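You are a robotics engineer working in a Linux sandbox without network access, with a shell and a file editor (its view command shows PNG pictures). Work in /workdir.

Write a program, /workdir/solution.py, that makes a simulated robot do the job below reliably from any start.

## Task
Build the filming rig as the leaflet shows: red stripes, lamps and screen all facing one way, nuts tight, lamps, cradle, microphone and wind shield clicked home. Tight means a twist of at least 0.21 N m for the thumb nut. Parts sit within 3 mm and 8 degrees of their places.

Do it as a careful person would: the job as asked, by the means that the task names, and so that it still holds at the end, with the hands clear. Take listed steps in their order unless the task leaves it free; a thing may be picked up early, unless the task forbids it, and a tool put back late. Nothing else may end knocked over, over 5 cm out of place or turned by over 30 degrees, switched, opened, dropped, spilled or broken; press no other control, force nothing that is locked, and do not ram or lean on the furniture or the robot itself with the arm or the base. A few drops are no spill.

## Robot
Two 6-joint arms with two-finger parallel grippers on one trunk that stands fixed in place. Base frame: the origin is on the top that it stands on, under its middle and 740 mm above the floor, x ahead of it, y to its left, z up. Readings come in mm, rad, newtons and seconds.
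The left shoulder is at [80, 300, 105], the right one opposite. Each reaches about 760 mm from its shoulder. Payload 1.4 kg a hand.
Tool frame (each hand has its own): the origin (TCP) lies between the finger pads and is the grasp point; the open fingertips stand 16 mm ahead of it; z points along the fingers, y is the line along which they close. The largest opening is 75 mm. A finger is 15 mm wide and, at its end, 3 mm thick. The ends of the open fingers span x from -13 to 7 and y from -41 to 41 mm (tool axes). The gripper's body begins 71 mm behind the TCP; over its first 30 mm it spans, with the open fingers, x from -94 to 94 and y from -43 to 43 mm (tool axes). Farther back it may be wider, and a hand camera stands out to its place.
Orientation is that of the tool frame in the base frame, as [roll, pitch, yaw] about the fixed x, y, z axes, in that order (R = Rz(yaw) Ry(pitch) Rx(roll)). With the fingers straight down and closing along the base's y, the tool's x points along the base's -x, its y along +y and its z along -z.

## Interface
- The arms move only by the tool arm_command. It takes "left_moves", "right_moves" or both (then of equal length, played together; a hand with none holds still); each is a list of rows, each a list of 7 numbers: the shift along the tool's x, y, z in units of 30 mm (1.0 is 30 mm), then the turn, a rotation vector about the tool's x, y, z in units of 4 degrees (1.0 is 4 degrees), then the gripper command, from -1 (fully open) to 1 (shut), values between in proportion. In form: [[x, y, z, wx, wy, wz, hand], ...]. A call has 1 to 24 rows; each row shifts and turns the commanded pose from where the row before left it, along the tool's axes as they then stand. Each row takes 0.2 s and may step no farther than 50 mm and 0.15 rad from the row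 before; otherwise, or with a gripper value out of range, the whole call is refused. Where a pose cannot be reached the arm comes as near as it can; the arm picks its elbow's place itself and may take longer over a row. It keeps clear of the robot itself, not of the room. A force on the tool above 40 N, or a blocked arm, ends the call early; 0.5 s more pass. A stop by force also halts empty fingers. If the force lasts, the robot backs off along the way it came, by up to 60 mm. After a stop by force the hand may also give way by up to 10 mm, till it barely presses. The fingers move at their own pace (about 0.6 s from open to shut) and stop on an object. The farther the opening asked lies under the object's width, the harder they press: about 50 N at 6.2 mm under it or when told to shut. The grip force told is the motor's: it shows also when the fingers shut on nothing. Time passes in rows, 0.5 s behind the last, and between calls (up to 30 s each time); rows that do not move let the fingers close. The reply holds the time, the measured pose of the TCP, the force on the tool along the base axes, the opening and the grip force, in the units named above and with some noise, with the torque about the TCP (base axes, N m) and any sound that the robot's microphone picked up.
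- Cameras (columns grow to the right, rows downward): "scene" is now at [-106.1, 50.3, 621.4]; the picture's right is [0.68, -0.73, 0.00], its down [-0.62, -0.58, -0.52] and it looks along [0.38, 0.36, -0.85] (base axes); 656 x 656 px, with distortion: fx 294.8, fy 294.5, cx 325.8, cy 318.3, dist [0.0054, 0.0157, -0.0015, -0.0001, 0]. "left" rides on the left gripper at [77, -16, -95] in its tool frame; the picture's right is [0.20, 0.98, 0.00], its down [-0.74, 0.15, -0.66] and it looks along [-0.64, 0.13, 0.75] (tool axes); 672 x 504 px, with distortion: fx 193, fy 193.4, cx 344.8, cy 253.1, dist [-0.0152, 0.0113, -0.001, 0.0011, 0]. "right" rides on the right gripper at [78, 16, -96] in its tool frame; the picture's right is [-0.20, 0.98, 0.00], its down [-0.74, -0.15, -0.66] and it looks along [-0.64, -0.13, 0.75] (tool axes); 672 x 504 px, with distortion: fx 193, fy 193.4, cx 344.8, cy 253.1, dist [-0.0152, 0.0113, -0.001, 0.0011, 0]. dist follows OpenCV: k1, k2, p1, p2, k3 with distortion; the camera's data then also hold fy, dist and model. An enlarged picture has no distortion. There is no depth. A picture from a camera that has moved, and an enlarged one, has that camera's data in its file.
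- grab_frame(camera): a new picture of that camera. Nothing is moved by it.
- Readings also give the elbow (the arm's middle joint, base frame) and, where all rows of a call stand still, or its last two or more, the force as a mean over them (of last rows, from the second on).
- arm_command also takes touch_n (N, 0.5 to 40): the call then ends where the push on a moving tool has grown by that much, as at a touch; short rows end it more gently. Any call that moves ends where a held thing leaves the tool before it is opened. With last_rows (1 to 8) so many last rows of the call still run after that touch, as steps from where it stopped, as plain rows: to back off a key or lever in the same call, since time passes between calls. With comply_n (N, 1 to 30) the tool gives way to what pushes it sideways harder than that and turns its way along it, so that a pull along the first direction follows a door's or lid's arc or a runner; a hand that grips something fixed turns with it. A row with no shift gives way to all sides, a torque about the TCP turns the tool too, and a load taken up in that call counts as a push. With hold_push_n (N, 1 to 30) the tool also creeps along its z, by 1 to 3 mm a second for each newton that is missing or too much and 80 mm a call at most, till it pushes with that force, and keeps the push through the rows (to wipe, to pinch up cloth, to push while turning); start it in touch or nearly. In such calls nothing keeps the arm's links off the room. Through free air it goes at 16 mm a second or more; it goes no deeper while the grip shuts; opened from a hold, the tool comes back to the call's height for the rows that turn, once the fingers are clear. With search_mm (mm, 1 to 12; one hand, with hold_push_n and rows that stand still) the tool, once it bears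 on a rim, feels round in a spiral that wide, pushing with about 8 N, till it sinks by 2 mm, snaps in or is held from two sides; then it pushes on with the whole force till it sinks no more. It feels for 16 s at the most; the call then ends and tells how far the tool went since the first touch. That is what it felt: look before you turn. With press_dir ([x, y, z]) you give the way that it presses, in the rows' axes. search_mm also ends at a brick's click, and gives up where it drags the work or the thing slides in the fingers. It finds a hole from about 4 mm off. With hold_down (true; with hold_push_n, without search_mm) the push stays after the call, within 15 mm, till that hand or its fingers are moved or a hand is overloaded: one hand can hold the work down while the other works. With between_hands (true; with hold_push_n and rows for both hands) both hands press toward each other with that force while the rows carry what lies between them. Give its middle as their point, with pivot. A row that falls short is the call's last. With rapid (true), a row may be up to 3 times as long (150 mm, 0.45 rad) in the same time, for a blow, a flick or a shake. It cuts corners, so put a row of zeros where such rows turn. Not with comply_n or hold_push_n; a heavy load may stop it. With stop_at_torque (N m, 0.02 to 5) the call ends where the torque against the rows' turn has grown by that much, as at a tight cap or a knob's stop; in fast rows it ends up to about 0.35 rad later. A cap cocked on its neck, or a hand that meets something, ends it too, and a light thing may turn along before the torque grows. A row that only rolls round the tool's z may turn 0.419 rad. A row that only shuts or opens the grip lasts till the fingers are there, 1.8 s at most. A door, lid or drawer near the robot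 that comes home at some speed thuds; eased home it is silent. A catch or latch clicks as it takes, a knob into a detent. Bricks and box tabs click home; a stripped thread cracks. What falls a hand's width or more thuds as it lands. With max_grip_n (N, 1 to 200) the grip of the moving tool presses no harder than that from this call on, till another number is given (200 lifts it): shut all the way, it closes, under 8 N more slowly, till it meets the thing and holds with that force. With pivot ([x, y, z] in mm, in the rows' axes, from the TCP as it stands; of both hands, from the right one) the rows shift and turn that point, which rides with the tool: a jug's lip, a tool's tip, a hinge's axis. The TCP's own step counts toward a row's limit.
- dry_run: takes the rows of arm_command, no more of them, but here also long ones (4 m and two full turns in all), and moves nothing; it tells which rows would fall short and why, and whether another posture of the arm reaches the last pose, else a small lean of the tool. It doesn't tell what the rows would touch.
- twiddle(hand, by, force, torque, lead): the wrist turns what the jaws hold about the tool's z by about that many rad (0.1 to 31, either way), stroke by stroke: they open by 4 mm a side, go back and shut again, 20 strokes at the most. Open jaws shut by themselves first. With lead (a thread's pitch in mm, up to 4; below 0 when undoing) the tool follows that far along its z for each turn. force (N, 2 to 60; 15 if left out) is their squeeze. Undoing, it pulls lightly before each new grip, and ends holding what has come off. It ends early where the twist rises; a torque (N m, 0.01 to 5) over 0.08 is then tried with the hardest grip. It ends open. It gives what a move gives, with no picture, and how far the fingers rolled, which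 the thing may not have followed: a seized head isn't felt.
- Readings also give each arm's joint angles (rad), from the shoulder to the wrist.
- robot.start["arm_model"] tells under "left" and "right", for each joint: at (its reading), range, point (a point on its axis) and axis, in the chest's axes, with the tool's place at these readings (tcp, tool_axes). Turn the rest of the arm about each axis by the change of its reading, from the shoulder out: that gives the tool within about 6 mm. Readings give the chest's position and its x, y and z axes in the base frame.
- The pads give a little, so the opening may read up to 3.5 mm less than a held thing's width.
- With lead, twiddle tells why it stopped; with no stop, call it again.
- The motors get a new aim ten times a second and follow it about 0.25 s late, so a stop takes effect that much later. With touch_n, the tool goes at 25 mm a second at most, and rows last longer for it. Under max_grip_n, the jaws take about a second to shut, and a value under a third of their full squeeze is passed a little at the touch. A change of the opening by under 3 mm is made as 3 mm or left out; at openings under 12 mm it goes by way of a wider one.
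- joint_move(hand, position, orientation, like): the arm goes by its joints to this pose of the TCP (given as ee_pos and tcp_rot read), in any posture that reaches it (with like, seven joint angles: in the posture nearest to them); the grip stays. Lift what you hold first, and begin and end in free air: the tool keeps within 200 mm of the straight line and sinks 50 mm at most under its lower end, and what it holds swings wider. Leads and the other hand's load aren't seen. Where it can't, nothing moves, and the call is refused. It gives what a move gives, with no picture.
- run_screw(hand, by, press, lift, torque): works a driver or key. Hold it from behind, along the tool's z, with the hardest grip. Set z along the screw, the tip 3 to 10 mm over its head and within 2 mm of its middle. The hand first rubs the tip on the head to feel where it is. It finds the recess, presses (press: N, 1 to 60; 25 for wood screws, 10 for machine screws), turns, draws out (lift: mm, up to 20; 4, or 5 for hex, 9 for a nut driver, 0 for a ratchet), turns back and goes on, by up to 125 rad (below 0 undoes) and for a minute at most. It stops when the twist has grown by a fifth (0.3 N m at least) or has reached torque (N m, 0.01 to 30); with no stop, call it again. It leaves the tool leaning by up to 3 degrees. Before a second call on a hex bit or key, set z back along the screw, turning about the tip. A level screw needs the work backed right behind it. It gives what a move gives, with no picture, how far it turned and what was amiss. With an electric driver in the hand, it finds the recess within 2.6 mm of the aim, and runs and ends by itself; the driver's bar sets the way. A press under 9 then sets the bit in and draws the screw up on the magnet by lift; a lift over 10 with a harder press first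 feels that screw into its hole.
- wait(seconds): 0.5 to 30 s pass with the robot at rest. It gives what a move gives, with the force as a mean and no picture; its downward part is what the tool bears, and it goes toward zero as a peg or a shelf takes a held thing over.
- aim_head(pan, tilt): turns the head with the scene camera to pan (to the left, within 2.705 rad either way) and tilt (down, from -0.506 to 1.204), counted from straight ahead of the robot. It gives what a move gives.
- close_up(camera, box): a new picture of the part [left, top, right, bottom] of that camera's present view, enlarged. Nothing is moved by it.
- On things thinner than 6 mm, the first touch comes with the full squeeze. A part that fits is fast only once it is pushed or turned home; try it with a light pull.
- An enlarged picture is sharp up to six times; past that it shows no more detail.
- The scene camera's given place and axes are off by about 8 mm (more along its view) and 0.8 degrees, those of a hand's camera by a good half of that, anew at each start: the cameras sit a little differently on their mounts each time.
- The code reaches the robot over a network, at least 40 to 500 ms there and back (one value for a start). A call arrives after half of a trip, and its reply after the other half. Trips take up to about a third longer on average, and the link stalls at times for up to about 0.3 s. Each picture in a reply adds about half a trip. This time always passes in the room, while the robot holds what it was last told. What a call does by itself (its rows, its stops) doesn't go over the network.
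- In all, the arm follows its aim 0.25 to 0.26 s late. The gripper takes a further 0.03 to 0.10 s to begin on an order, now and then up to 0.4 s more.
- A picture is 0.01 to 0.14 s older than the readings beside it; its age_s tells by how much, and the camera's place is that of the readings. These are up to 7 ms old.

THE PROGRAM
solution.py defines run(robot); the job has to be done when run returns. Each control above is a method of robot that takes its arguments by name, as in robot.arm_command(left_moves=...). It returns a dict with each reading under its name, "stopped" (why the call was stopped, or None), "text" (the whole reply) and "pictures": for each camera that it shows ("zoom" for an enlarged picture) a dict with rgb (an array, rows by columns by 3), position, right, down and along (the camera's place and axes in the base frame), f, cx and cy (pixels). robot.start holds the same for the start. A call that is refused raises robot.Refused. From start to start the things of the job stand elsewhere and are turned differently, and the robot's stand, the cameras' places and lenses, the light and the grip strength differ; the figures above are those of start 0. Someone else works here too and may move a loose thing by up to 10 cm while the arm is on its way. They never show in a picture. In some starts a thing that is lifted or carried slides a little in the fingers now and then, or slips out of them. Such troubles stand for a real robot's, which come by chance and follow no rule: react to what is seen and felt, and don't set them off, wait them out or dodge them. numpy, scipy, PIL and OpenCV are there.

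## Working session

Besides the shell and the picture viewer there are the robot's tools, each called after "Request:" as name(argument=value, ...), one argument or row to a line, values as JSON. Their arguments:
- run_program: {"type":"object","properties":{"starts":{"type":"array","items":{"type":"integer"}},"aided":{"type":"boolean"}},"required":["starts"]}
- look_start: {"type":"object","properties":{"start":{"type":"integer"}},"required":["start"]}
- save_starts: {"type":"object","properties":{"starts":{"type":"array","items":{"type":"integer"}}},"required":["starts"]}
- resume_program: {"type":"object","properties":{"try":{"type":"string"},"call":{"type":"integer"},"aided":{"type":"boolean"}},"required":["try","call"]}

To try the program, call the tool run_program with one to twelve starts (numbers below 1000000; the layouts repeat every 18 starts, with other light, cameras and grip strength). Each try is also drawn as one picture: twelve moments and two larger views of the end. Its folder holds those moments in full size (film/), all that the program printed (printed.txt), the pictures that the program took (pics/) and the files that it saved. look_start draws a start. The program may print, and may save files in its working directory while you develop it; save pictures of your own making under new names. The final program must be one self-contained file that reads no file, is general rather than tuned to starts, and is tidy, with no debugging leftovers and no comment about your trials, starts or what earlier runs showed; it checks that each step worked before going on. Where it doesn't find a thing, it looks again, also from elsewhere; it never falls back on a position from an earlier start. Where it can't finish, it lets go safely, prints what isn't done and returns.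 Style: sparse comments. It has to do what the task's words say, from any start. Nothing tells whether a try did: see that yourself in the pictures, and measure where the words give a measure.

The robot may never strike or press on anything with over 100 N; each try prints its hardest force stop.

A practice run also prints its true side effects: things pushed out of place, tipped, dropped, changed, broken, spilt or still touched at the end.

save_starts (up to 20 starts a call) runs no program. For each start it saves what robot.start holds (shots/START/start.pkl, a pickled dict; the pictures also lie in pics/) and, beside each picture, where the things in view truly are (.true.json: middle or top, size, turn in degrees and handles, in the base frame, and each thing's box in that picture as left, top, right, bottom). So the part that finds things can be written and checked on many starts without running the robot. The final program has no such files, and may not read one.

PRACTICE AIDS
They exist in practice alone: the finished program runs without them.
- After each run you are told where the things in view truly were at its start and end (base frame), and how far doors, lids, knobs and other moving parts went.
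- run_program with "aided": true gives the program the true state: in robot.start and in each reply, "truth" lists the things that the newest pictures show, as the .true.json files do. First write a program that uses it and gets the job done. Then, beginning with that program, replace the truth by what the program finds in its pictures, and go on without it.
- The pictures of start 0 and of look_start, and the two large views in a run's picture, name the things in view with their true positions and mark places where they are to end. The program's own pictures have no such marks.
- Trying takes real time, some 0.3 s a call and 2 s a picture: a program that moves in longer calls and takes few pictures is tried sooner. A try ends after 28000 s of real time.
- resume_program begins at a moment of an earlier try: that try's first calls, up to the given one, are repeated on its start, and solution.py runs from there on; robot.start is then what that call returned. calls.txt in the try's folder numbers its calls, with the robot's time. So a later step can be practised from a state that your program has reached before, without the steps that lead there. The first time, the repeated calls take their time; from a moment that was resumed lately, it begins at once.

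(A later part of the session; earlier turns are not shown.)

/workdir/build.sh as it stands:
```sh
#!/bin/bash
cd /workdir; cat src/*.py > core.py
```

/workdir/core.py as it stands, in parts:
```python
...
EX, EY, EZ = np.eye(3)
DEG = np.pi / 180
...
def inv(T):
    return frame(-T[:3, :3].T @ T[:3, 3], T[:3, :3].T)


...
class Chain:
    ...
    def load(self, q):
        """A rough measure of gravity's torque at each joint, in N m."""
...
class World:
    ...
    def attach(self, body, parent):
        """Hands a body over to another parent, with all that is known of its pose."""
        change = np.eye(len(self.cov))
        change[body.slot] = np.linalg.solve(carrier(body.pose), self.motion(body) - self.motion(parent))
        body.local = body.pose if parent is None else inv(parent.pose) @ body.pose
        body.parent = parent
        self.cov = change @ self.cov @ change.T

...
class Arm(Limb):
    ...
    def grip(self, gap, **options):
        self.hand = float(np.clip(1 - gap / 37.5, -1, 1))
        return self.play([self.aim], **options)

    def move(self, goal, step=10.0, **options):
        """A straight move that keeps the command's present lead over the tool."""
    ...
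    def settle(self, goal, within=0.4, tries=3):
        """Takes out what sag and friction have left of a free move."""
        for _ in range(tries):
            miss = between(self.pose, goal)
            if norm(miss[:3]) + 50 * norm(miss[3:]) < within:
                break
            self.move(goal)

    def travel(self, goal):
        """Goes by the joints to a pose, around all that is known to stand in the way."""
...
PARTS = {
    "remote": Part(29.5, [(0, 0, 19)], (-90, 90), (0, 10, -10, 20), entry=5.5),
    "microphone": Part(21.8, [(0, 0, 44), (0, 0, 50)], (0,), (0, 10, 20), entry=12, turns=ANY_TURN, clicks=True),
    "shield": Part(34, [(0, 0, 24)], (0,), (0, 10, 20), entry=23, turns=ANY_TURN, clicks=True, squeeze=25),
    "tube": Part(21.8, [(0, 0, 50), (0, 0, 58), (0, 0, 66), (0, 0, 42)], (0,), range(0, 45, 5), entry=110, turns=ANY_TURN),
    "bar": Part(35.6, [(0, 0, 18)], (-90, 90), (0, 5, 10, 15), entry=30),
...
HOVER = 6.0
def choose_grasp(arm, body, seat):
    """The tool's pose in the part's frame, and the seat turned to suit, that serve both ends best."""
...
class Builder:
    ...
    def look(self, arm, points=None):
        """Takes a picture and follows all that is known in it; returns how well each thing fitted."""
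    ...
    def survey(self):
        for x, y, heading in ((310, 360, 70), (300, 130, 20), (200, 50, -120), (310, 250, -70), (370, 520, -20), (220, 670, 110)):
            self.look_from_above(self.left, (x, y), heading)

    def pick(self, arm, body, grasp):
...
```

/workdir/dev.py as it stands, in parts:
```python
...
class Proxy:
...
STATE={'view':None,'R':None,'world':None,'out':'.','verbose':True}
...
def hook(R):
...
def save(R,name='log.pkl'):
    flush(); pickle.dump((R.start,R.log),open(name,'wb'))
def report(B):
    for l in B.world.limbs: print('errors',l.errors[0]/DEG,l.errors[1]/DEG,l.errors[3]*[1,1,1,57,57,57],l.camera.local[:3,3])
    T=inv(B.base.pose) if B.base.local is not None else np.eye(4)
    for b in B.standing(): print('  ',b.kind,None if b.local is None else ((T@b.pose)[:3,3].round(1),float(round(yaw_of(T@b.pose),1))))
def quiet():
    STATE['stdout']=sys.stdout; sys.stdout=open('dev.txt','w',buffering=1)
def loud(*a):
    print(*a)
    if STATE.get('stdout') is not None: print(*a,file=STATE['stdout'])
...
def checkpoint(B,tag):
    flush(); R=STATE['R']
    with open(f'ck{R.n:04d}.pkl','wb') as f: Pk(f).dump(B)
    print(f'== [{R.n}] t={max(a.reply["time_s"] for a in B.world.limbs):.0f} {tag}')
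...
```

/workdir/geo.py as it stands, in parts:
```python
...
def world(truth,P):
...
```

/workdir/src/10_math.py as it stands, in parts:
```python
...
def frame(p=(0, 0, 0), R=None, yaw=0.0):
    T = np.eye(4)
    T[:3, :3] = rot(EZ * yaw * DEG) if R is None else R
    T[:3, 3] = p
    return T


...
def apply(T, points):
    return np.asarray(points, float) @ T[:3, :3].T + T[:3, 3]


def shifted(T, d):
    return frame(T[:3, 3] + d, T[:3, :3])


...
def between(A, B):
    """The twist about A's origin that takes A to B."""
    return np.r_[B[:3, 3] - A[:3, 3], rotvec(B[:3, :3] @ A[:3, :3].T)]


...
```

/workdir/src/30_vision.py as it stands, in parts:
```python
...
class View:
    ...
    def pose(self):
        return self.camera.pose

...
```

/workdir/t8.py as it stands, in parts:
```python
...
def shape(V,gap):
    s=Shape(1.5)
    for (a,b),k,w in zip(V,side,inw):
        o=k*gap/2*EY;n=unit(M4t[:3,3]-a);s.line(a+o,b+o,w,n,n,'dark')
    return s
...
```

```bash
cd /workdir && cat src/55_motion.py src/60_eye.py src/65_grasp.py
```

```text
class Trouble(Exception):
    """A step that did not work."""


def tool_pose(point, heading, tilt):
    """Fingers down, leaning by tilt toward the heading; the camera is on the side behind."""
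    return frame(point, rot(EZ * heading * DEG) @ rot(-EY * tilt * DEG) @ np.diag([-1.0, 1, -1]))


def cloud(bodies, T):
    """Points on the skin of some bodies, in the frame T."""
    return np.vstack([apply(inv(T) @ b.pose, b.shape.skin) for b in bodies])


class Obstacles:
    def __init__(self, bodies):
        self.items = []
        for b in bodies:
            corners = apply(b.pose, b.shape.corners)
            self.items.append((inv(b.pose), b.shape, corners.min(0), corners.max(0)))

    def gap(self, points, most=20.0):
        """The least distance of some points from the table and these bodies."""
        lo, hi = points.min(0), points.max(0)
        most = min(most, lo[2])
        for T, shape, low, high in self.items:
            reach = max(most, 0)
            if (lo < high + reach).all() and (hi > low - reach).all():
                near = ((points > low - reach) & (points < high + reach)).all(1)
                most = min(most, shape.distance(apply(T, points[near]), reach))
        return most


class Arm(Limb):
    """Moves a tool to true poses, as far as the arm's errors are known."""

    def __init__(self, robot, world, side):
        super().__init__(world, Chain(robot.start, side))
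        self.robot, self.side, self.hand = robot, side, -1.0
        self.take(robot.start)
        self.aim = self.read

    @property
    def pose(self):
        return self.tool.pose

    def take(self, reply):
        self.reply, self.read, self.gap = reply, pose_in(reply, self.side), reply[self.side + "_finger_gap"]
        self.force = np.array(reply.get(self.side + "_mean force", reply[self.side + "_force"]))
        self.update(self.read)
        self.open_to(self.gap)

    def play(self, poses, **options):
        """Commands poses in the readings' terms; returns why the arm stopped early, if it did."""
        rows = []
        for T in poses:
            step = inv(self.aim) @ T
            rows.append([float(v) for v in (*step[:3, 3] / 30, *rotvec(step[:3, :3]) / (4 * DEG), self.hand)])
            self.aim = T
        for i in range(0, len(rows), 24):
            self.take(self.robot.arm_command(**{self.side + "_moves": rows[i:i + 24]}, **options))
            if self.reply["stopped"]:
                self.aim = self.read
                return self.reply["stopped"]

    def grip(self, gap, **options):
        self.hand = float(np.clip(1 - gap / 37.5, -1, 1))
        return self.play([self.aim], **options)

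    def move(self, goal, step=10.0, **options):
        """A straight move that keeps the command's present lead over the tool."""
        start = self.pose
        twist = between(start, goal)
        n = int(max(norm(twist[:3]) / step, norm(twist[3:]) / (step * 0.006))) + 1
        q = self.joints_for([twisted(start, twist * k / n, start[:3, 3]) for k in range(n + 1)], self.q)
        if not np.isfinite(q).all():
            raise Trouble("a pose is out of reach")
        poses = self.chain.forward(q)[0]
        lead = between(poses[0], self.aim)
        return self.play([twisted(T, lead, T[:3, 3]) for T in poses[1:]], **options)

    def settle(self, goal, within=0.4, tries=3):
        """Takes out what sag and friction have left of a free move."""
        for _ in range(tries):
            miss = between(self.pose, goal)
            if norm(miss[:3]) + 50 * norm(miss[3:]) < within:
                break
            self.move(goal)

    def travel(self, goal):
        """Goes by the joints to a pose, around all that is known to stand in the way."""
        end = self.joints_for(goal)[0]
        if self.chain.room(end) < 0:
            raise Trouble("a pose is out of reach")
        self.aim = self.read
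        legs = [[]]
        for a, b in pairwise(self.route(self.q, end)):
            n = int(1.5 * self.length(a, b) / 36) + 2
            if len(legs[-1]) + n > 24:
                legs.append([])
            t = np.arange(1, n + 1) / n
            legs[-1] += list(self.chain.forward(a + np.outer(t * t * (3 - 2 * t), b - a))[0])
        for leg in legs:
            if self.play(leg):
                raise Trouble("the arm was stopped on its way")

    def surroundings(self):
        """Points on the hand and its load, in the tool's frame, and all else that is known."""
        carried = self.world.family(self.tool)
        return cloud(carried, self.pose), Obstacles([b for b in self.world.known() if b not in carried])

    def clearance(self, pose):
        points, room = self.surroundings()
        return room.gap(apply(pose, points))

    def length(self, a, b):
        """How far the tool goes between two postures, with a turn of one radian as 260 mm."""
        T = self.chain.forward(np.linspace(a, b, 9))[0]
        turns = norm(rotvec(T[1:, :3, :3] @ T[:-1, :3, :3].swapaxes(1, 2)), axis=1)
        return 8 * max(norm(np.diff(T[:, :3, 3], axis=0), axis=1).max(), 260 * turns.max())

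    def above(self, q):
        """Ways up from a posture, each a list of postures; the tool leans out where it must."""
        T = self.tool_at(q)
        out = unit((T[:3, 3] - self.chain.foot) * (1, 1, 0))
        ways = [[]]
        for rise in (20, 50, 90, 140, 200):
            poses = [twisted(T, np.r_[rise * EZ + away * out, np.cross(out, EZ) * lean * DEG], T[:3, 3])
                     for away, lean in ((0, 0), (0, 8), (15, 8), (0, 16), (25, 16), (10, 25), (50, 25), (30, 35), (80, 35), (80, 50))]
            found = self.joints_for(poses, q)
            found = found[(self.chain.room(found) > 1) & (self.chain.self_gap(found) > 4)]
            if len(found):
                ways += [way + [found[0]] for way in ways[:3]]
        return ways

    def route(self, start, end, margin=14.0):
        points, room = self.surroundings()
        ends = self.tool_at(np.array([start, end]))
        tight = np.array([room.gap(apply(T, points)) for T in ends]) - 2.5

        @cache
        def slack(a, b):
            q = np.linspace(a, b, int(self.length(a, b) / 10) + 2)
            least = min(0, self.chain.self_gap(q).min() - min(2, self.chain.self_gap(np.array([start, end])).min()))
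            for T in self.tool_at(q):
                away = norm(ends[:, :3, 3] - T[:3, 3], axis=1)
                least = min(least, room.gap(apply(T, points), margin) - min(margin, *(tight + 0.12 * away)))
                if least < -6:
                    break
            return least

        paths = [[start, *up, *down[::-1], end] for up in self.above(start) for down in self.above(end)]
        paths.sort(key=lambda path: norm(np.diff(path, axis=0) * (1, 1, 1, 0.6, 0.4, 0.2), axis=1).sum() + 0.05 * len(path))
        best = -6, None
        for path in paths:
            least = 0
            for a, b in sorted(pairwise(map(tuple, path)), key=lambda leg: norm(np.subtract(*leg))):
                least = min(least, slack(a, b))
                if least <= best[0]:
                    break
            if least > best[0]:
                best = least, path
            if least == 0:
                break
        if best[1] is None:
            raise Trouble("no clear way for the arm")
        return best[1]


SIGNS = {
    "base": (12, range(-180, 180, 6), [("grey", (-66, 54), both(126)), ("red", (59, 67), both(124))]),
    "tray": (20, range(-90, 90, 6), [("wood", both(81), both(91))]),
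    "bar": (14, range(-90, 90, 2), [("red", (13, 18), both(153))]),
    "remote": (18, range(-90, 90, 15), [("grey", both(4), both(4, -11)), ("grey", both(4), both(4, 11))]),
    "nut": (11, [0], [("brass", both(11), both(11))]),
    "shield": (18, [0], [("yellow", both(13), both(13))]),
}
TABLE, CELL = np.array([(-60, -360), (660, 1060)]), 2.0


class Eye:
    """Looks with a hand's camera and tells the world what it sees."""

    def __init__(self, arm):
        self.arm, self.world, self.camera = arm, arm.world, arm.camera
        first = arm.robot.start["pictures"][arm.side]
        self.white = self.table_colour(View(first, self.camera, 1))
        self.lens = View(first, self.camera, self.white)
        self.fit(self.lens, arm.fingers)

    def table_colour(self, view):
        grid = np.mgrid[140:390:5, -300:300:5, 0:1].reshape(3, -1).T + self.arm.chain.foot
        uv, depth = view.project(grid)
        rgb = view.rgb[tuple(uv[view.inside(uv) & (depth > 0)].astype(int).T[::-1])]
        level = rgb.min(1)
        return np.median(rgb[level > np.percentile(level, 55)], axis=0)

    def picture(self, points=None):
        """A new picture, enlarged to hold these points if any are given."""
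        robot, side, size = self.arm.robot, self.arm.side, self.lens.size
        if points is None:
            picture = robot.grab_frame(camera=side)["pictures"][side]
        else:
            uv = self.lens.project(points)[0].clip(0, size)
            half = size * np.clip((np.ptp(uv, axis=0) / size).max() / 2 + 0.02, 1 / 10, 0.5)
            middle = ((uv.min(0) + uv.max(0)) / 2).clip(half, size - half)
            picture = robot.close_up(camera=side, box=[int(v) for v in np.r_[middle - half, middle + half]])["pictures"]["zoom"]
        self.arm.read = pose_of(picture) @ inv(self.arm.chain.mount)
        self.arm.update(self.arm.read)
        return View(picture, self.camera, self.white)

    def fit(self, view, bodies, least=0.35, loosen=None):
        """Fits bodies, also with more doubt if loosen adds some; a poor fit is not taken in."""
        world = self.world
        first = world.save()
        best = world.fit(view, bodies)
        if loosen and not best > 0.85:
            plain = world.save()
            world.restore(first)
            loosen()
            share = world.fit(view, bodies)
            if share > np.nan_to_num(best) + 0.07:
                best = share
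            else:
                world.restore(plain)
        if not best >= least:
            world.restore(first)
        return best

    def uncovered(self, view, bodies):
        """Where the picture is valid and shows none of these bodies."""
        mask = view.valid.copy()
        for b in bodies:
            for _, corners in b.shape.solids:
                uv, depth = view.project(apply(b.pose, corners))
                if (depth > 5).sum() > 2:
                    hull = cv2.convexHull(uv[depth > 5].clip(-3000, 3000).astype(np.int32))
                    cv2.fillConvexPoly(mask, hull, 0)
        return cv2.erode(mask, np.ones((5, 5), np.uint8))

    def sightings(self, view, sign, others):
        """The likeliest (score, x, y, yaw) of a pattern of paints, on a top view of the table."""
        height, yaws, patches = sign
        x, y = np.meshgrid(*(np.arange(lo, hi, CELL) for lo, hi in TABLE.T))
        uv, depth = view.project(np.dstack([x, y, 0 * x + height]))
        uv = np.where(depth[..., None] > 30, uv, -9).astype(np.float32)
        eye = view.pose[:3, 3]
        seen = cv2.remap(self.uncovered(view, others), uv, None, cv2.INTER_NEAREST, borderValue=0)
        seen = np.float32(seen * (np.hypot(x - eye[0], y - eye[1]) < 1.7 * eye[2]))
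        if not seen.any():
            return []
        rgb = cv2.remap(view.rgb, uv, None, cv2.INTER_LINEAR)
        layers = np.float32(np.dstack([seen] + [paint_match(rgb, paint) * seen for paint, _, _ in patches]))
        left, top, w, h = cv2.boundingRect(np.uint8(seen))
        middle, n = np.array([left + w / 2, top + h / 2]), int(np.hypot(w, h) / 2)
        pad = int(max(np.abs([xs, ys]).max() for _, xs, ys in patches) / CELL) + 16
        found = []
        for yaw in yaws:
            R = rot(EZ * yaw * DEG)[:2, :2]
            turned = cv2.warpAffine(layers, np.c_[R, middle - R @ (n + pad, n + pad)], (2 * (n + pad),) * 2,
                                    flags=cv2.INTER_LINEAR | cv2.WARP_INVERSE_MAP)
            sums = cv2.integral(turned, sdepth=cv2.CV_32F)

            def total(xs, ys, grow, layer):
                (x0, x1), (y0, y1) = np.rint((np.array([xs, ys]) + (-grow, grow)) / CELL + 0.5).astype(int) + pad
                parts = [sums[j:j + 2 * n:2, i:i + 2 * n:2, [0, layer]] for j in (y0, y1) for i in (x0, x1)]
                return parts[0] - parts[1] - parts[2] + parts[3], (x1 - x0) * (y1 - y0)

            score = 1
            for k, (_, xs, ys) in enumerate(patches):
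                gap = 4 + 0.04 * min(np.ptp(xs), np.ptp(ys))
                (inner, area), (near, near_area), (far, far_area) = (total(xs, ys, i * gap, k + 1) for i in range(3))
                ring, ring_area = far - near, far_area - near_area
                on = inner[..., 1] / np.maximum(inner[..., 0], 0.7 * area)
                off = ring[..., 1] / np.maximum(ring[..., 0], 1)
                score = score * (on - 1.6 * off).clip(0) ** (1 / len(patches)) * (ring[..., 0] > 0.4 * ring_area)
            score = np.float32(score)
            for i, j in np.argwhere((score > 0.2) & (score == cv2.dilate(score, np.ones((9, 9)))))[:50]:
                found.append((score[i, j], *TABLE[0] + CELL * (middle + R @ (2 * j - n, 2 * i - n)), yaw))
        apart = []
        for sighting in sorted(found, reverse=True):
            at = np.array(sighting[1:3])
            if np.abs(at - TABLE).min() > 110 and all(norm(at - other[1:3]) > 25 + (pad - 16) * CELL / 2 for other in apart):
                apart.append(sighting)
        return [sighting for sighting in apart[:3] if sighting[0] > 0.55 * apart[0][0]]

    def find(self, view, body):
        """Searches a picture for a thing that stands on the table."""
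        world = self.world
        first, group = world.save(), world.family(body)
        others = [b for b in world.known() if b not in group and b is not self.camera]
        best = 0.42, first
        for _, x, y, yaw in self.sightings(view, SIGNS[body.kind], others):
            turns = {"tray": (0, 90, 180, 270), "bar": (0, 180), "remote": (0, 180)}.get(body.kind, (0,))
            for turn in sorted(turns, key=lambda turn: abs(wrap(yaw + turn))):
                world.restore(first)
                pose = frame((x, y, 0), yaw=yaw + turn)
                if body.kind == "bar" and turn:
                    pose = pose @ frame((-30.4, 0, 0))
                world.put(body, None, pose, (60, 60, 0), (0, 0, 0 if body.kind in ("nut", "shield") else 20))
                across = np.linalg.svd([pose[:3, 3] - self.camera.pose[:3, 3]])[2][1:]
                rows = world.relative(body, self.camera, pose[:3, 3])
                world.measure(np.vstack([across @ rows[:3], rows[5]]), np.zeros(3), (4, 4, 4 * DEG))
                share = world.fit(view, group, tries=1500)
                if share > best[0] + 0.04:
                    best = share, world.save()
                if best[0] > 0.62:
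                    break
        world.restore(best[1])
        return best[1] is not first


class Part:
    """How a kind of part is held and set in."""

    def __init__(self, width, points, headings, tilts, entry, turns=(0,), clicks=False, squeeze=200, drop=0):
        self.width, self.entry, self.turns, self.clicks, self.squeeze = width, entry, turns, clicks, squeeze
        self.round, self.drop = len(turns) > 2, drop
        self.grasps = [(0.6 * rank + abs(tilt) / 12, tool_pose(point, heading, tilt))
                       for rank, point in enumerate(points) for heading in headings for tilt in tilts]


ANY_TURN = range(0, 360, 15)
PARTS = {
    "remote": Part(29.5, [(0, 0, 19)], (-90, 90), (0, 10, -10, 20), entry=5.5),
    "microphone": Part(21.8, [(0, 0, 44), (0, 0, 50)], (0,), (0, 10, 20), entry=12, turns=ANY_TURN, clicks=True),
    "shield": Part(34, [(0, 0, 24)], (0,), (0, 10, 20), entry=23, turns=ANY_TURN, clicks=True, squeeze=25),
    "tube": Part(21.8, [(0, 0, 50), (0, 0, 58), (0, 0, 66), (0, 0, 42)], (0,), range(0, 45, 5), entry=110, turns=ANY_TURN),
    "bar": Part(35.6, [(0, 0, 18)], (-90, 90), (0, 5, 10, 15), entry=30),
    "nut": Part(29.5, [(0, 0, 19)], (0,), (0,), entry=16, turns=ANY_TURN),
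    "cradle": Part(59.8, [(-7, 0, 69), (-8, 0, 72)], (0, 180), range(-10, 45, 5), entry=12, clicks=True),
    "lamp": Part(53.6, [(0, 0, 52), (0, 0, 58), (0, 0, 46)], (0, 180), range(-10, 45, 5), entry=12, clicks=True),
    "battery": Part(35.6, [(-2, 0, 50), (-3, 0, 52)], (0, 180), range(-10, 50, 5), entry=47, drop=8),
    "filter": Part(45.6, [(-2, 0, 55), (-4, 0, 56)], (0, 180), range(-10, 55, 5), entry=47, drop=8),
    "phone": Part(8.4, [(0, y, z) for y in (0, 20, -20, 45, -45) for z in (56, 62)], (-90, 90), range(-45, 60, 5), entry=20),
}
HOVER = 6.0


def choose_grasp(arm, body, seat):
    """The tool's pose in the part's frame, and the seat turned to suit, that serve both ends best."""
    part, world, chain = PARTS[body.kind], arm.world, arm.chain
    hand = world.family(arm.tool)
    others = Obstacles([b for b in world.known() if b not in hand and b is not body])
    itself = Obstacles([body])
    clouds = []
    for spare in (16, 8):
        arm.open_to(min(75, part.width + spare))
        clouds.append(cloud(hand, arm.tool.pose))
    arm.open_to(arm.gap)
    ends = [(body.pose, (0, 20, 45), clouds[0]), (seat, (part.drop, part.entry / 2, part.entry + HOVER), clouds[1])]

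    costs = []
    for pose, rises, _ in ends:
        goals = [shifted(pose @ frame(yaw=turn) @ grasp, rise * EZ)
                 for _, grasp in part.grasps for turn in part.turns for rise in (rises[0], rises[-1])]
        q = arm.joints_for(goals).reshape(len(part.grasps), len(part.turns), 2, 6)
        room, gap = chain.room(q).min(2), np.nan_to_num(chain.self_gap(q)).min(2)
        cost = (12 - room).clip(0) / 4 + (20 - gap).clip(0) / 10 + np.abs(q[..., 5]).max(2) ** 2 / 3
        costs.append(np.where((room > 1.5) & (gap > 3), cost, np.inf))

    def best_turn(end, k):
        pose, rises, points = ends[end]
        best = np.inf, None
        for i in np.argsort(costs[end][k]):
            if costs[end][k, i] >= best[0]:
                break
            T = pose @ frame(yaw=part.turns[i]) @ part.grasps[k][1]
            gap = min(others.gap(apply(shifted(T, rise * EZ), points), 8) for rise in rises)
            if end == 0:
                gap = min(gap, itself.gap(apply(T, points), 8) + 2)
            if gap > 0.8:
                best = min(best, (costs[end][k, i] + (8 - gap) / 4, part.turns[i]))
        return best

    floor = np.array([g[0] for g in part.grasps]) + costs[0].min(1) + costs[1].min(1)
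    best = np.inf, None
    for k in np.argsort(floor):
        if floor[k] >= best[0]:
            break
        (pick_cost, pick_turn), (place_cost, place_turn) = best_turn(0, k), best_turn(1, k)
        cost = part.grasps[k][0] + pick_cost + place_cost
        if cost < best[0]:
            best = cost, (frame(yaw=pick_turn) @ part.grasps[k][1], place_turn - pick_turn)
    if best[1] is None:
        raise Trouble(f"no way to hold the {body.kind}")
    return best[1]
```

```bash
cd /workdir && cat src/70_task.py dev.py ov.py plan_t.py; cat rep.py
```

```text
class Builder:
    def __init__(self, robot):
        self.robot = robot
        self.world = world = World()
        self.left, self.right = Arm(robot, world, "left"), Arm(robot, world, "right")
        self.eyes = {arm: Eye(arm) for arm in (self.left, self.right)}
        self.base, self.bar, self.remote, self.shield = map(world.add, ("base", "bar", "remote", "shield"))
        self.nuts = [world.add("nut"), world.add("nut")]
        self.trays = lamp_tray, phone_tray = world.add("tray"), world.add("tray")

        def slotted(kind, tray, *place):
            return world.add(kind, tray, frame(place), (0.4, 0.4, 0.1), (0.7, 0.7, 0 if kind in ("tube", "microphone") else 1))

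        self.lamps = [slotted("lamp", lamp_tray, -50, y, 8) for y in (-48, 48)]
        self.batteries = [slotted("battery", lamp_tray, 10, y, 4) for y in (-48, 48)]
        self.filters = [slotted("filter", lamp_tray, 60, y, 4) for y in (-48, 48)]
        self.phone, self.cradle = slotted("phone", phone_tray, -60, 0, 4), slotted("cradle", phone_tray, -5, 0, 8)
        self.tubes = [slotted("tube", phone_tray, 55, y, 4) for y in (0, 62)]
        self.microphone = slotted("microphone", phone_tray, 55, -62, 8)

    def standing(self):
        """The things that stand on the table, the large ones first."""
        things = [b for b in self.world.bodies if b.parent is None and b.kind != "tool"]
        return sorted(things, key=lambda b: -np.ptp(b.shape.corners[:, :2], axis=0).prod())

    def look(self, arm, points=None):
        """Takes a picture and follows all that is known in it; returns how well each thing fitted."""
        world, eye = self.world, self.eyes[arm]
        view, shares = eye.picture(points), {}
        for body in self.standing():
            if body.local is not None:
                def loosen():
                    arm.fade(0)
                    world.loosen(body, (2, 2, 0), (0, 0, 1.5))
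                shares[body] = eye.fit(view, world.family(body), loosen=loosen)
        for body in world.bodies:
            if body.kind in PARTS and body.parent is arm.tool:
                shares[body] = eye.fit(view, [body], loosen=lambda: world.loosen(body, (3, 0.5, 3), (1, 5, 1), arm.pose))
        self.view = view
        return shares

    def look_from_above(self, arm, point, heading):
        """Brings the camera over a place, heading about one way, and searches for what is not yet found."""
        poses, costs = [], []
        for turn in range(-90, 91, 30):
            for height in (205, 235, 265):
                at = np.r_[point[:2], height] - apply(frame(yaw=heading + turn), (50, 0, 0))
                out = unit((at - arm.chain.foot) * (1, 1, 0))
                for lean in range(0, 55, 5):
                    poses.append(twisted(tool_pose(at, heading + turn, 0), np.r_[0, 0, 0, np.cross(out, EZ) * lean * DEG], at))
                    costs.append(abs(turn) / 3 + lean + height / 10)
        q = arm.joints_for(poses)
        costs = np.where((arm.chain.room(q) > 3) & (arm.chain.self_gap(q) > 10), costs, np.inf)
        for k in np.argsort(costs):
            if costs[k] < np.inf and arm.clearance(poses[k]) >= 20:
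                arm.travel(poses[k])
                self.look(arm)
                for body in self.standing():
                    if body.local is None:
                        self.eyes[arm].find(self.view, body)
                return

    def survey(self):
        for x, y, heading in ((310, 360, 70), (300, 130, 20), (200, 50, -120), (310, 250, -70), (370, 520, -20), (220, 670, 110)):
            self.look_from_above(self.left, (x, y), heading)

    def pick(self, arm, body, grasp):
        world, part = self.world, PARTS[body.kind]
        rise = np.clip(body.shape.corners[:, 2].max() - grasp[2, 3] + 28, 30, 50)
        arm.hand = 1 - min(75, part.width + 16) / 37.5
        arm.travel(shifted(body.pose @ grasp, rise * EZ))
        self.look(arm)
        self.look(arm, apply(body.pose, 1.5 * body.shape.corners))
        arm.settle(shifted(body.pose @ grasp, rise * EZ), within=2)
        arm.move(shifted(body.pose @ grasp, 4 * EZ))
        self.look(arm, apply(body.pose, 1.3 * body.shape.corners))
        arm.settle(body.pose @ grasp, within=0.6)
        arm.grip(0, max_grip_n=part.squeeze)
        print("gap", arm.gap, arm.reply[arm.side + "_grasp_force"], between(arm.pose, body.pose @ grasp))
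        self.take_hold(arm, body, grasp)
        arm.move(shifted(arm.pose, (25 if body.kind in ("remote", "bar", "nut", "shield") else 35) * EZ))

    def take_hold(self, arm, body, grasp):
        """The pads centre the part between them and set it square."""
        world = self.world
        world.attach(body, arm.tool)
        world.loosen(body, (0.3, 3, 0.3), (4, 0.7, 4), arm.pose)
        R = arm.pose[:3, :3]
        miss = between(body.pose @ grasp, arm.pose)
        rows = world.relative(body, arm.tool, arm.pose[:3, 3])
        ways = np.array([np.r_[R[:, 1], 0, 0, 0], np.r_[0, 0, 0, R[:, 0]], np.r_[0, 0, 0, R[:, 2]]])
        world.measure(ways @ rows, ways @ miss, (0.2, 0.4 * DEG, 0.4 * DEG))


def run(robot):
    Builder(robot).survey()
"""Dev harness: logs replies, draws fits, compares with truth."""
import sys,os,pickle,time,traceback
sys.path.insert(0,'/workdir')
import core
from core import *
np.set_printoptions(precision=2,suppress=True,linewidth=190)
class Proxy:
    def __init__(s,robot): s._r=robot; s.start=robot.start; s.Refused=robot.Refused; s.n=0; s.log=[]; s.truth={}; s.npic=0; s.times={}; s.note(robot.start)
    def note(s,r):
        if r.get('truth'): s.last_truth=r['truth']
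    def __getattr__(s,k):
        if k.startswith('_'): raise AttributeError(k)
        f=getattr(s._r,k)
        def call(**kw):
            s.n+=1; t=time.time(); r=f(**kw); s.note(r); s.times[k]=s.times.get(k,np.zeros(2))+(1,time.time()-t)
            if r.get('pictures'): s.npic+=1
            s.log.append((k,kw,r))
            if r.get('stopped') : print(f'   [{s.n}] STOP',r['stopped'])
            for key in r:
                if 'sound' in key or 'heard' in key: print(f'   [{s.n}] SOUND',key,r[key])
            return r
        return call
class Replay:
    class Refused(Exception): pass
    def __init__(s,path): s.start,s.rec=pickle.load(open(path,'rb')); s.i=0
    def __getattr__(s,k):
        if k.startswith('_'): raise AttributeError(k)
        def call(**kw):
            if s.i>=len(s.rec): raise SystemExit('end of log')
            kk,_,r=s.rec[s.i]; s.i+=1
            if kk!=k: raise SystemExit(f'diverged at {s.i}: {k} vs {kk}')
            return r
        return call
def overlay(world,view,bodies,s=1):
    im=(255*np.clip(view.rgb*0.8,0,1)**(1/1.4)).astype('u1')
    if s!=1: im=cv2.resize(im,None,fx=s,fy=s,interpolation=cv2.INTER_CUBIC)
    bl=[b for b in world.known() if b is not view.camera]
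    if bodies:
        e=Edges(view,bodies,bl,most=4000)
        if len(e.uv):
            e.measure(np.full(len(e.uv),4.)); ag=e.match(np.zeros(len(e.uv)),np.maximum(1.0,0.4*view.f[0]/e.depth))[1]
            for (u,v),a in zip((e.uv+.5)*s-.5,ag):
                cv2.circle(im,(int(u*16),int(v*16)),11,(0,255,0) if a>.3 else (255,0,255),-1,cv2.LINE_AA,4)
    return im
STATE={'view':None,'R':None,'world':None,'out':'.','verbose':True}
def flush():
    v=STATE['view']
    if v is not None:
        w=STATE['world']
        im=overlay(w,v,[b for b in w.known() if b.kind not in('camera','tool')])
        cv2.imwrite(f"{STATE['out']}/ov{v.n:04d}.jpg",im[:,:,::-1],[1,90]); STATE['view']=None
def hook(R):
    STATE['R']=R
    if getattr(core,'_hooked',0): return
    core._hooked=1
    pic=Eye.picture
    def picture(s,*a,**k):
        flush(); v=pic(s,*a,**k); v.n=STATE['R'].n; STATE['view']=v; STATE['world']=s.world; return v
    Eye.picture=picture
    take=Arm.take
    def take2(s,r): flush(); take(s,r)
    Arm.take=take2
    fit=Eye.fit
    def fit2(s,view,bodies,*a,**k):
        b=bodies[0]; rel=inv(view.pose)@b.pose; t=time.time(); r=fit(s,view,bodies,*a,**k)
        d=between(b.pose,view.pose@rel)
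        if r==r and STATE['verbose']: print(f'   [{getattr(view,"n",0)}] fit {b.kind}+{len(bodies)-1} {r:.2f} moved {-d[:3].round(1)} {norm(d[3:])/DEG:.1f}deg {time.time()-t:.1f}s')
        return r
    Eye.fit=fit2
    find=Eye.find
    def find2(s,view,body,*a,**k):
        t=time.time(); r=find(s,view,body,*a,**k)
        if r or STATE['verbose']>1: print(f'   [{getattr(view,"n",0)}] find {body.kind} {r}',body.pose[:3,3].round() if r else '',round(yaw_of(body.pose)) if r else '',f'{time.time()-t:.1f}s')
        return r
    Eye.find=find2
def save(R,name='log.pkl'):
    flush(); pickle.dump((R.start,R.log),open(name,'wb'))
def report(B):
    for l in B.world.limbs: print('errors',l.errors[0]/DEG,l.errors[1]/DEG,l.errors[3]*[1,1,1,57,57,57],l.camera.local[:3,3])
    T=inv(B.base.pose) if B.base.local is not None else np.eye(4)
    for b in B.standing(): print('  ',b.kind,None if b.local is None else ((T@b.pose)[:3,3].round(1),float(round(yaw_of(T@b.pose),1))))
def quiet():
    STATE['stdout']=sys.stdout; sys.stdout=open('dev.txt','w',buffering=1)
def loud(*a):
    print(*a)
    if STATE.get('stdout') is not None: print(*a,file=STATE['stdout'])
class Pk(pickle.Pickler):
    def persistent_id(s,o):
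        if isinstance(o,Proxy): return 'robot'
        if isinstance(o,Shape):
            for k,v in SHAPES.items():
                if v is o: return k
def checkpoint(B,tag):
    flush(); R=STATE['R']
    with open(f'ck{R.n:04d}.pkl','wb') as f: Pk(f).dump(B)
    print(f'== [{R.n}] t={max(a.reply["time_s"] for a in B.world.limbs):.0f} {tag}')
def restore(R,run,n):
    import glob
    u=pickle.Unpickler(open(glob.glob(f'/workdir/runs/{run}*')[0]+f'/ck{n:04d}.pkl','rb')) if False else None
    class U(pickle.Unpickler):
        def persistent_load(s,k): return R if k=='robot' else SHAPES[k]
    R.n=n
    return U(open(glob.glob(f'/workdir/runs/{run}*')[0]+f'/ck{n:04d}.pkl','rb')).load()
import sys,glob,cv2
from sheet import sheet
d=sys.argv[1] if sys.argv[1].startswith('/') else glob.glob(f'runs/{sys.argv[1]}*')[0]
fs=sorted(glob.glob(d+'/ov*.jpg'))
if len(sys.argv)<3: print([int(f[-8:-4]) for f in fs]); sys.exit()
sel=[]
for a in sys.argv[2].split(','):
    lo,hi=(a.split('-')*2)[:2]; sel+=[f for f in fs if int(lo)<=int(f[-8:-4])<=int(hi)]
sel=sel[:12];c=int(sys.argv[3]) if len(sys.argv)>3 else min(3,len(sel))
sheet([cv2.imread(f)[:,:,::-1] for f in sel],'pics/sheet.png',cols=c,labels=[f[-8:-4] for f in sel])
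import sys;sys.path.insert(0,'/workdir')
from dev import *
import json
def setup(n,off=None):
    d=pickle.load(open(f'/workdir/shots/{n}/start.pkl','rb'))
    class F:
        start=d
    B=Builder(F);T={}
    for t in json.load(open(f'/workdir/shots/{n}/pics/000_scene.true.json'))['things']: T.setdefault(t['name'],[]).append(frame([*t['centre'][:2],0],yaw=t['yaw']-90))
    B.base.local=T['rig base'][0];B.bar.local=T['cross bar'][0];B.remote.local=T['shutter remote'][0]
    for b,t in zip(B.nuts,T['thumb nut']): b.local=t
    B.trays[1].local=T['phone cradle'][0]@frame([5,0,0]);a,b=T['battery pack'];B.trays[0].local=frame((a[:3,3]+b[:3,3])/2,a[:3,:3])@frame([-10,0,0])
    B.shield.local=frame((B.remote.local[:3,3]+B.base.local[:3,3]+[80,-130,0])/2)
    if off is not None: B.left.errors[0]=np.array(off)*DEG
    return B
def steps(B):
    S=[(B.remote,B.base,(30,45,12)),(B.microphone,B.base,(30,-50,14)),(B.shield,B.microphone,(0,0,58))]
    S+=[(t,B.base,(*p,12)) for t,p in zip(B.tubes,POSTS)]+[(B.bar,B.base,(-40,0,92))]+[(t,B.base,(*p,106)) for t,p in zip(B.nuts,POSTS)]
    S+=[(B.cradle,B.bar,(0,0,2))]+[(l,B.bar,(0,y,2)) for l,y in zip(B.lamps,(-135,135))]
    S+=[(b,l,(-16.5,0,25)) for b,l in zip(B.batteries,B.lamps)]+[(b,l,(12.4,0,25)) for b,l in zip(B.filters,B.lamps)]+[(B.phone,B.cradle,(0,0,40))]
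    return S
if __name__=='__main__':
  for n in map(int,sys.argv[1:]):
    B=setup(n);w=B.left;print('start',n,B.base.local[:3,3])
    for b,par,at in steps(B):
        t=time.time()
        try:
            G,turn=choose_grasp(w,b,par.pose@frame(at));P=PARTS[b.kind]
            Tp=par.pose@frame(at,yaw=turn)@G;q=w.joints_for([b.pose@G,Tp,shifted(Tp,EZ*(P.entry+HOVER))])
            hd=lambda T:round(np.arctan2(-T[0,1],T[1,1])/DEG)
            print(f'  {b.kind:10s}',G[:3,3].round(),'head',hd(b.pose@G),hd(Tp),'tilt',round(np.arcsin(-G[2,0])/DEG),'room',w.chain.room(q).round(),'self',w.chain.self_gap(q).round(),'roll',(q[:2,5]/DEG).round(),f'{time.time()-t:.1f}s')
        except Trouble as e: print('  FAIL',e,f'{time.time()-t:.1f}s')
        b.parent,b.local=par,frame(at)
from dev import *
import glob
run=glob.glob(f'runs/{sys.argv[1]}*')[0]
os.makedirs('/tmp/ov',exist_ok=True); STATE['out']='/tmp/ov'; STATE['verbose']=2
R=Proxy(Replay(run+'/log.pkl'));hook(R);t=time.time()
B=Builder(R)
try: B.survey()
except SystemExit as e: print(e)
report(B);print(time.time()-t)
```

View /workdir/start0/pics/000_scene.png

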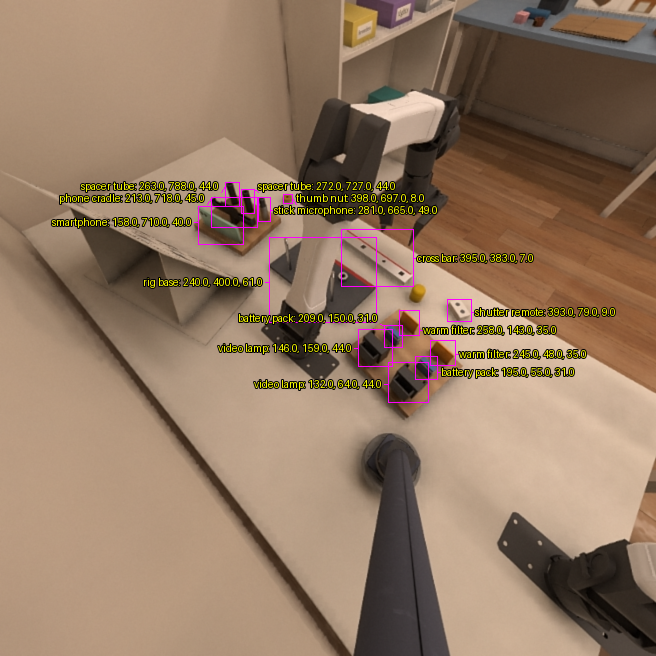

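View /workdir/pics/leafA.png

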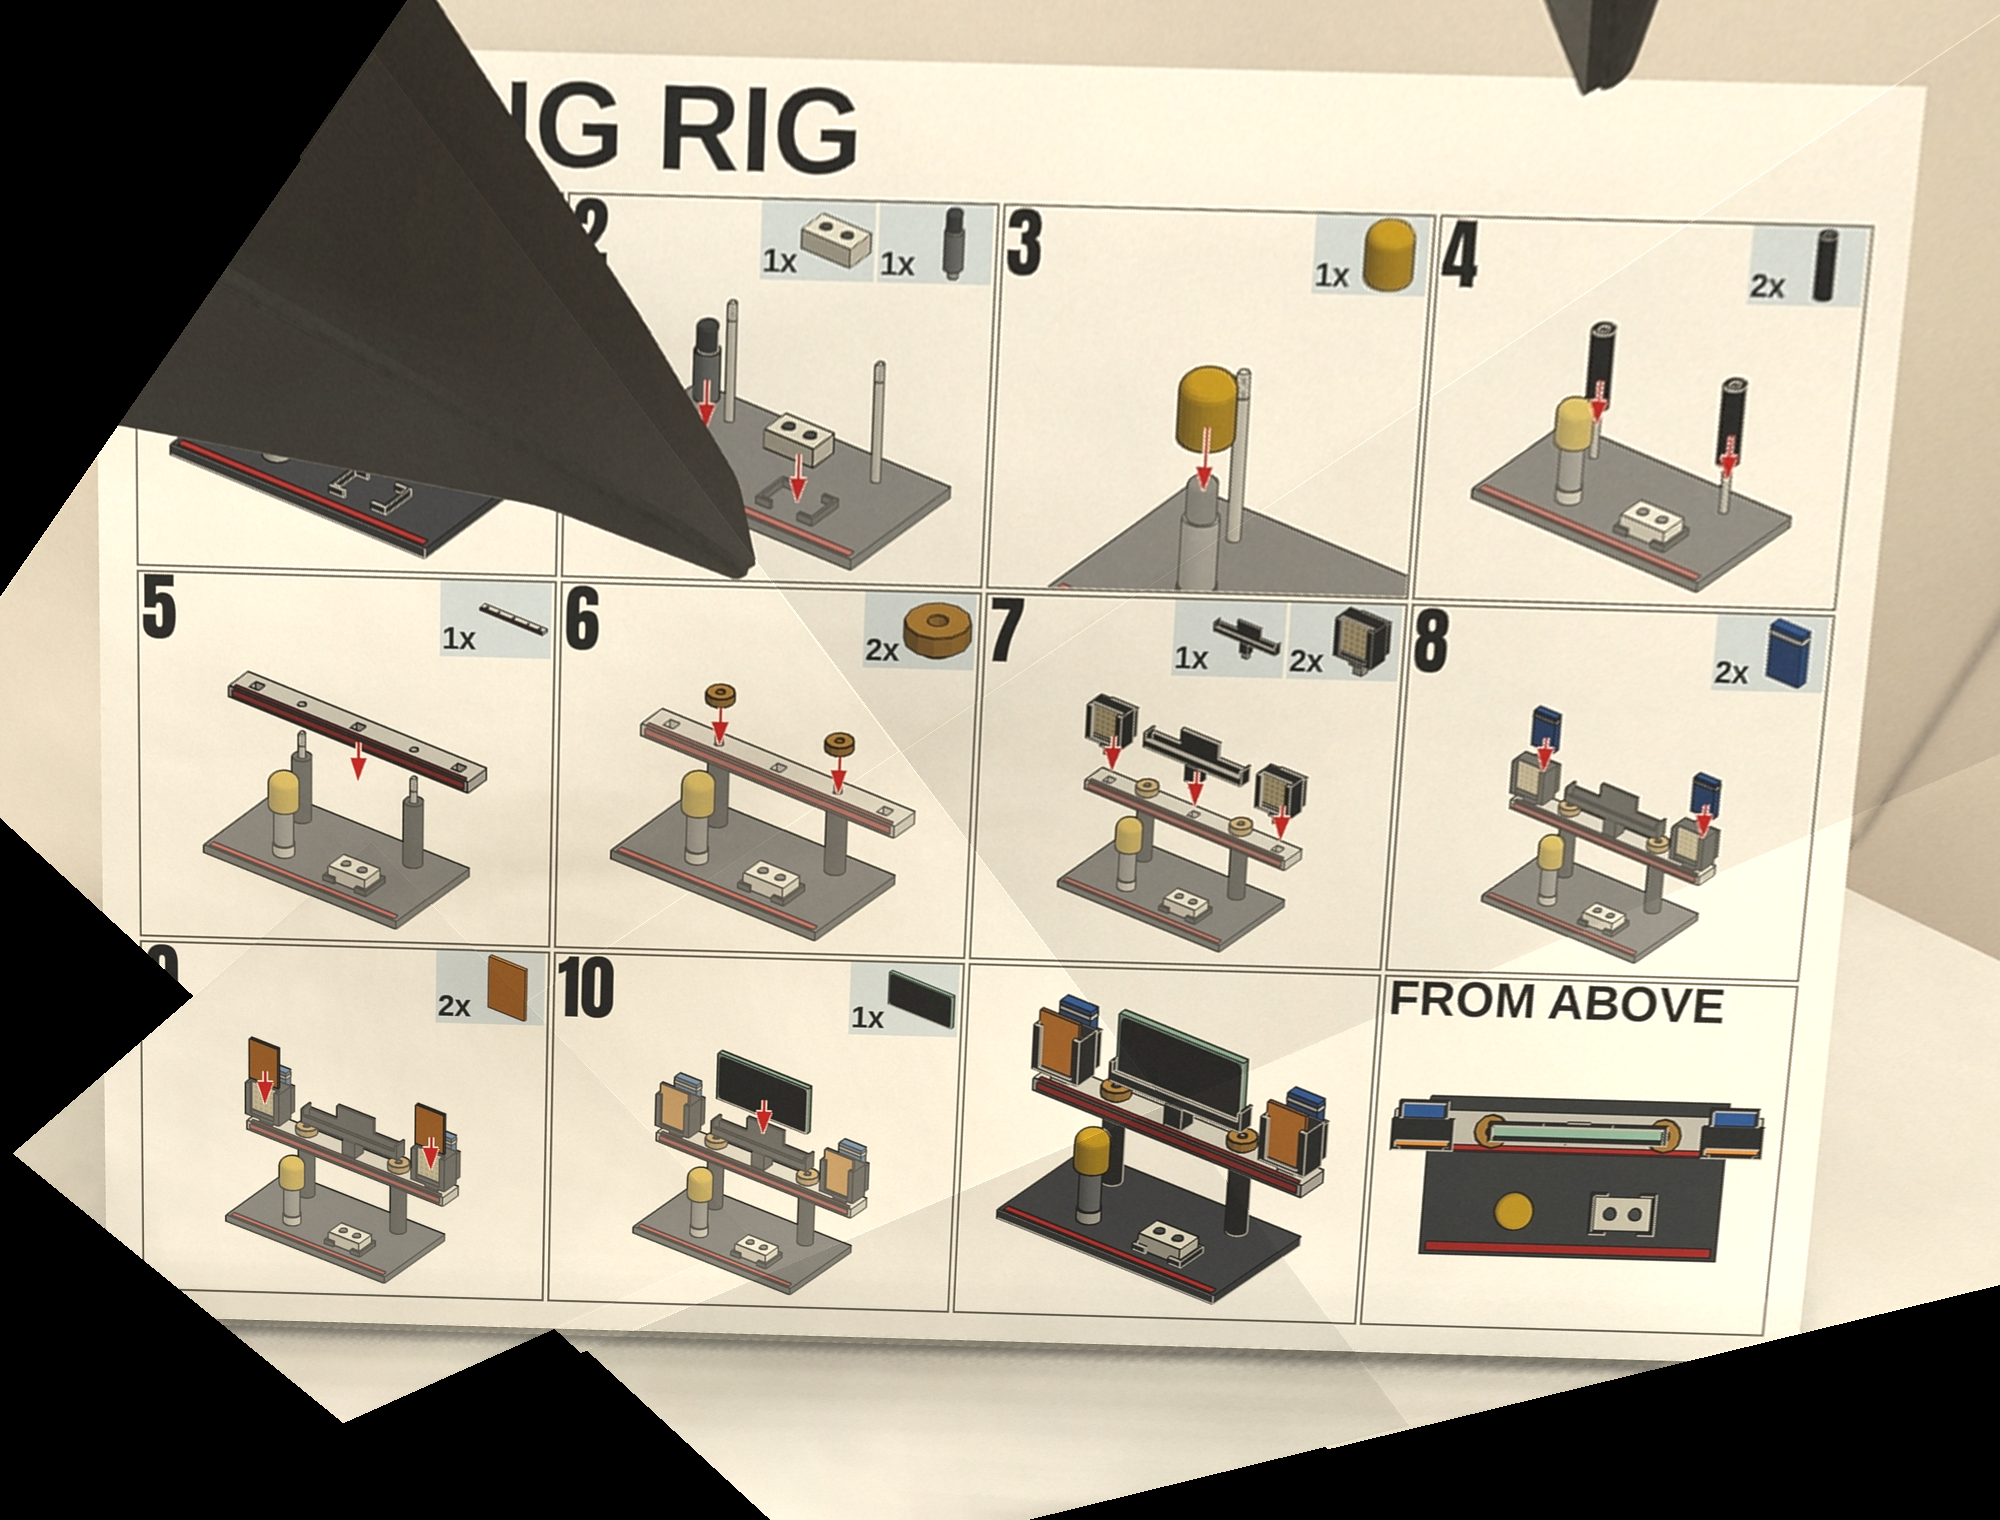

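```bash
cd /workdir && ls runs runs/011_start0 | head -80; cat runs/011_start0/calls.txt | head -40; python3 - <<'E'
import pickle
s,l=pickle.load(open('runs/011_start0/log.pkl','rb'))
k,kw,r=[x for x in l if x[0]=='arm_command'][0]
print(r.keys()); print(r['text'])
E
```

```text
runs:
002_start1
003_start3
004_start3
005_start3
006_start3
007_start1
008_start1
009_start4
010_start4
011_start0
011_start1
011_start4

runs/011_start0:
calls.txt
film
film.png
log.pkl
ov0002.jpg
ov0004.jpg
ov0007.jpg
ov0009.jpg
ov0011.jpg
ov0014.jpg
pics
printed.txt
solution.py
1 4.2 s arm_command
2 4.5 s grab_frame
3 21.6 s arm_command
4 21.9 s grab_frame
5 45.5 s arm_command
6 47.6 s arm_command
7 47.8 s grab_frame
8 56.5 s arm_command
9 56.8 s grab_frame
10 69.3 s arm_command
11 69.5 s grab_frame
12 83.8 s arm_command
13 85.0 s arm_command
14 85.2 s grab_frame
dict_keys(['stopped', 'text', 'time_s', 'left_ee_pos', 'left_tcp_rot', 'left_force', 'left_torque', 'left_finger_gap', 'left_grasp_force', 'left_joint angles', 'left_elbow', 'right_ee_pos', 'right_tcp_rot', 'right_force', 'right_torque', 'right_finger_gap', 'right_grasp_force', 'right_joint angles', 'right_elbow', "left joints allow a turn about the tool's z of", 'chest position', 'chest axes', 'head pan, tilt', 'truth', 'pictures'])
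time_s: 4.2
left_ee_pos: [322.9, 299.3, 199.9]
left_tcp_rot: [-3.072, 0.194, -1.911]
left_force: [1.1, 0.0, 0.9]
left_torque: [0.0, 0.01, -0.03]
left_finger_gap: 75.0
left_grasp_force: 0.1
left_joint angles: [-0.054, -0.058, 0.0, 1.564, 1.494, 1.721, 1.159]
left_elbow: [65.1, 300.0, 368.9]
right_ee_pos: [398.5, -296.2, 118.9]
right_tcp_rot: [3.136, -0.031, 3.14]
right_force: [-0.3, 0.3, -0.4]
right_torque: [-0.01, 0.01, 0.02]
right_finger_gap: 75.0
right_grasp_force: 0.2
right_joint angles: [0.007, 0.464, 0.0, 1.279, 1.428, 1.566, 0.009]
right_elbow: [197.8, -298.8, 341.0]
left joints allow a turn about the tool's z of: [3.491, -0.873]
chest position: [0.0, -0.0, 105.0]
chest axes: [[1.0, 0.0, 0.0], [0.0, 1.0, 0.0], [0.0, 0.0, 1.0]]
head pan, tilt: [0.75, 1.021]
```

```bash
cd /workdir && cat > solution.py <<'E'
import sys; sys.path.insert(0,'/workdir')
from dev import *
def st(a,tag=''):
    print(f'  [{STATE["R"].n}] {tag} read',a.read[:3,3].round(1),'lead',between(a.read,a.aim)[:3].round(1),(between(a.read,a.aim)[3:]/DEG).round(1),'F',a.force,'T',a.reply[a.side+'_torque'],'gap',a.gap)
def rel(body,seat): 
    d=between(seat,body.pose); return d[:3].round(2),(d[3:]/DEG).round(1)
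def hover(B,a,body,parent,local):
    part=PARTS[body.kind]
    def goal(h): return shifted(parent.pose@local,h*EZ)@inv(body.local)
    a.travel(goal(part.entry+HOVER+6))
    B.look(a); print('rel',*rel(body,parent.pose@local))
    for h in (part.entry+HOVER,part.entry+2.5,part.entry+2.5):
        a.settle(goal(h)); st(a,'settled'); print('rel',*rel(body,parent.pose@local))
        B.look(a,apply(body.pose,1.5*body.shape.corners-(0,0,15))); print('rel',*rel(body,parent.pose@local))
    return goal
def run(robot):
    quiet(); R=Proxy(robot); hook(R); t=time.time()
    try:
        B=Builder(R); B.survey(); report(B); checkpoint(B,'survey'); a=B.left
        for body,parent,at in ((B.remote,B.base,(30,45,12)),(B.microphone,B.base,(30,-50,14))):
            G,turn=choose_grasp(a,body,parent.pose@frame(at)); local=frame(at,yaw=turn)
            B.pick(a,body,G); st(a,'lifted'); B.look(a); print('in hand',between(a.pose,body.pose@G)); checkpoint(B,'picked')
            goal=hover(B,a,body,parent,local); checkpoint(B,'hover')
            a.settle(goal(PARTS[body.kind].entry+2.5))
            for h in np.arange(PARTS[body.kind].entry,-8,-2.):
                a.move(goal(h)); st(a,f'h={h}'); print('rel',*rel(body,parent.pose@local), [l for l in a.reply['text'].split('\n') if not l.startswith(('left','right','chest','head','time'))])
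                if abs(a.force[2])>28: break
            B.look(a); print('rel',*rel(body,parent.pose@local))
            a.aim=a.read; B.world.attach(body,parent); a.grip(PARTS[body.kind].width+14); a.move(shifted(a.pose,40*EZ)); B.look(a); print('rel',*rel(body,parent.pose@local))
            checkpoint(B,'placed')
    except Exception: loud(traceback.format_exc())
    save(R); loud('real',time.time()-t,R.times)
E
./build.sh
```

```text
(no output)
```

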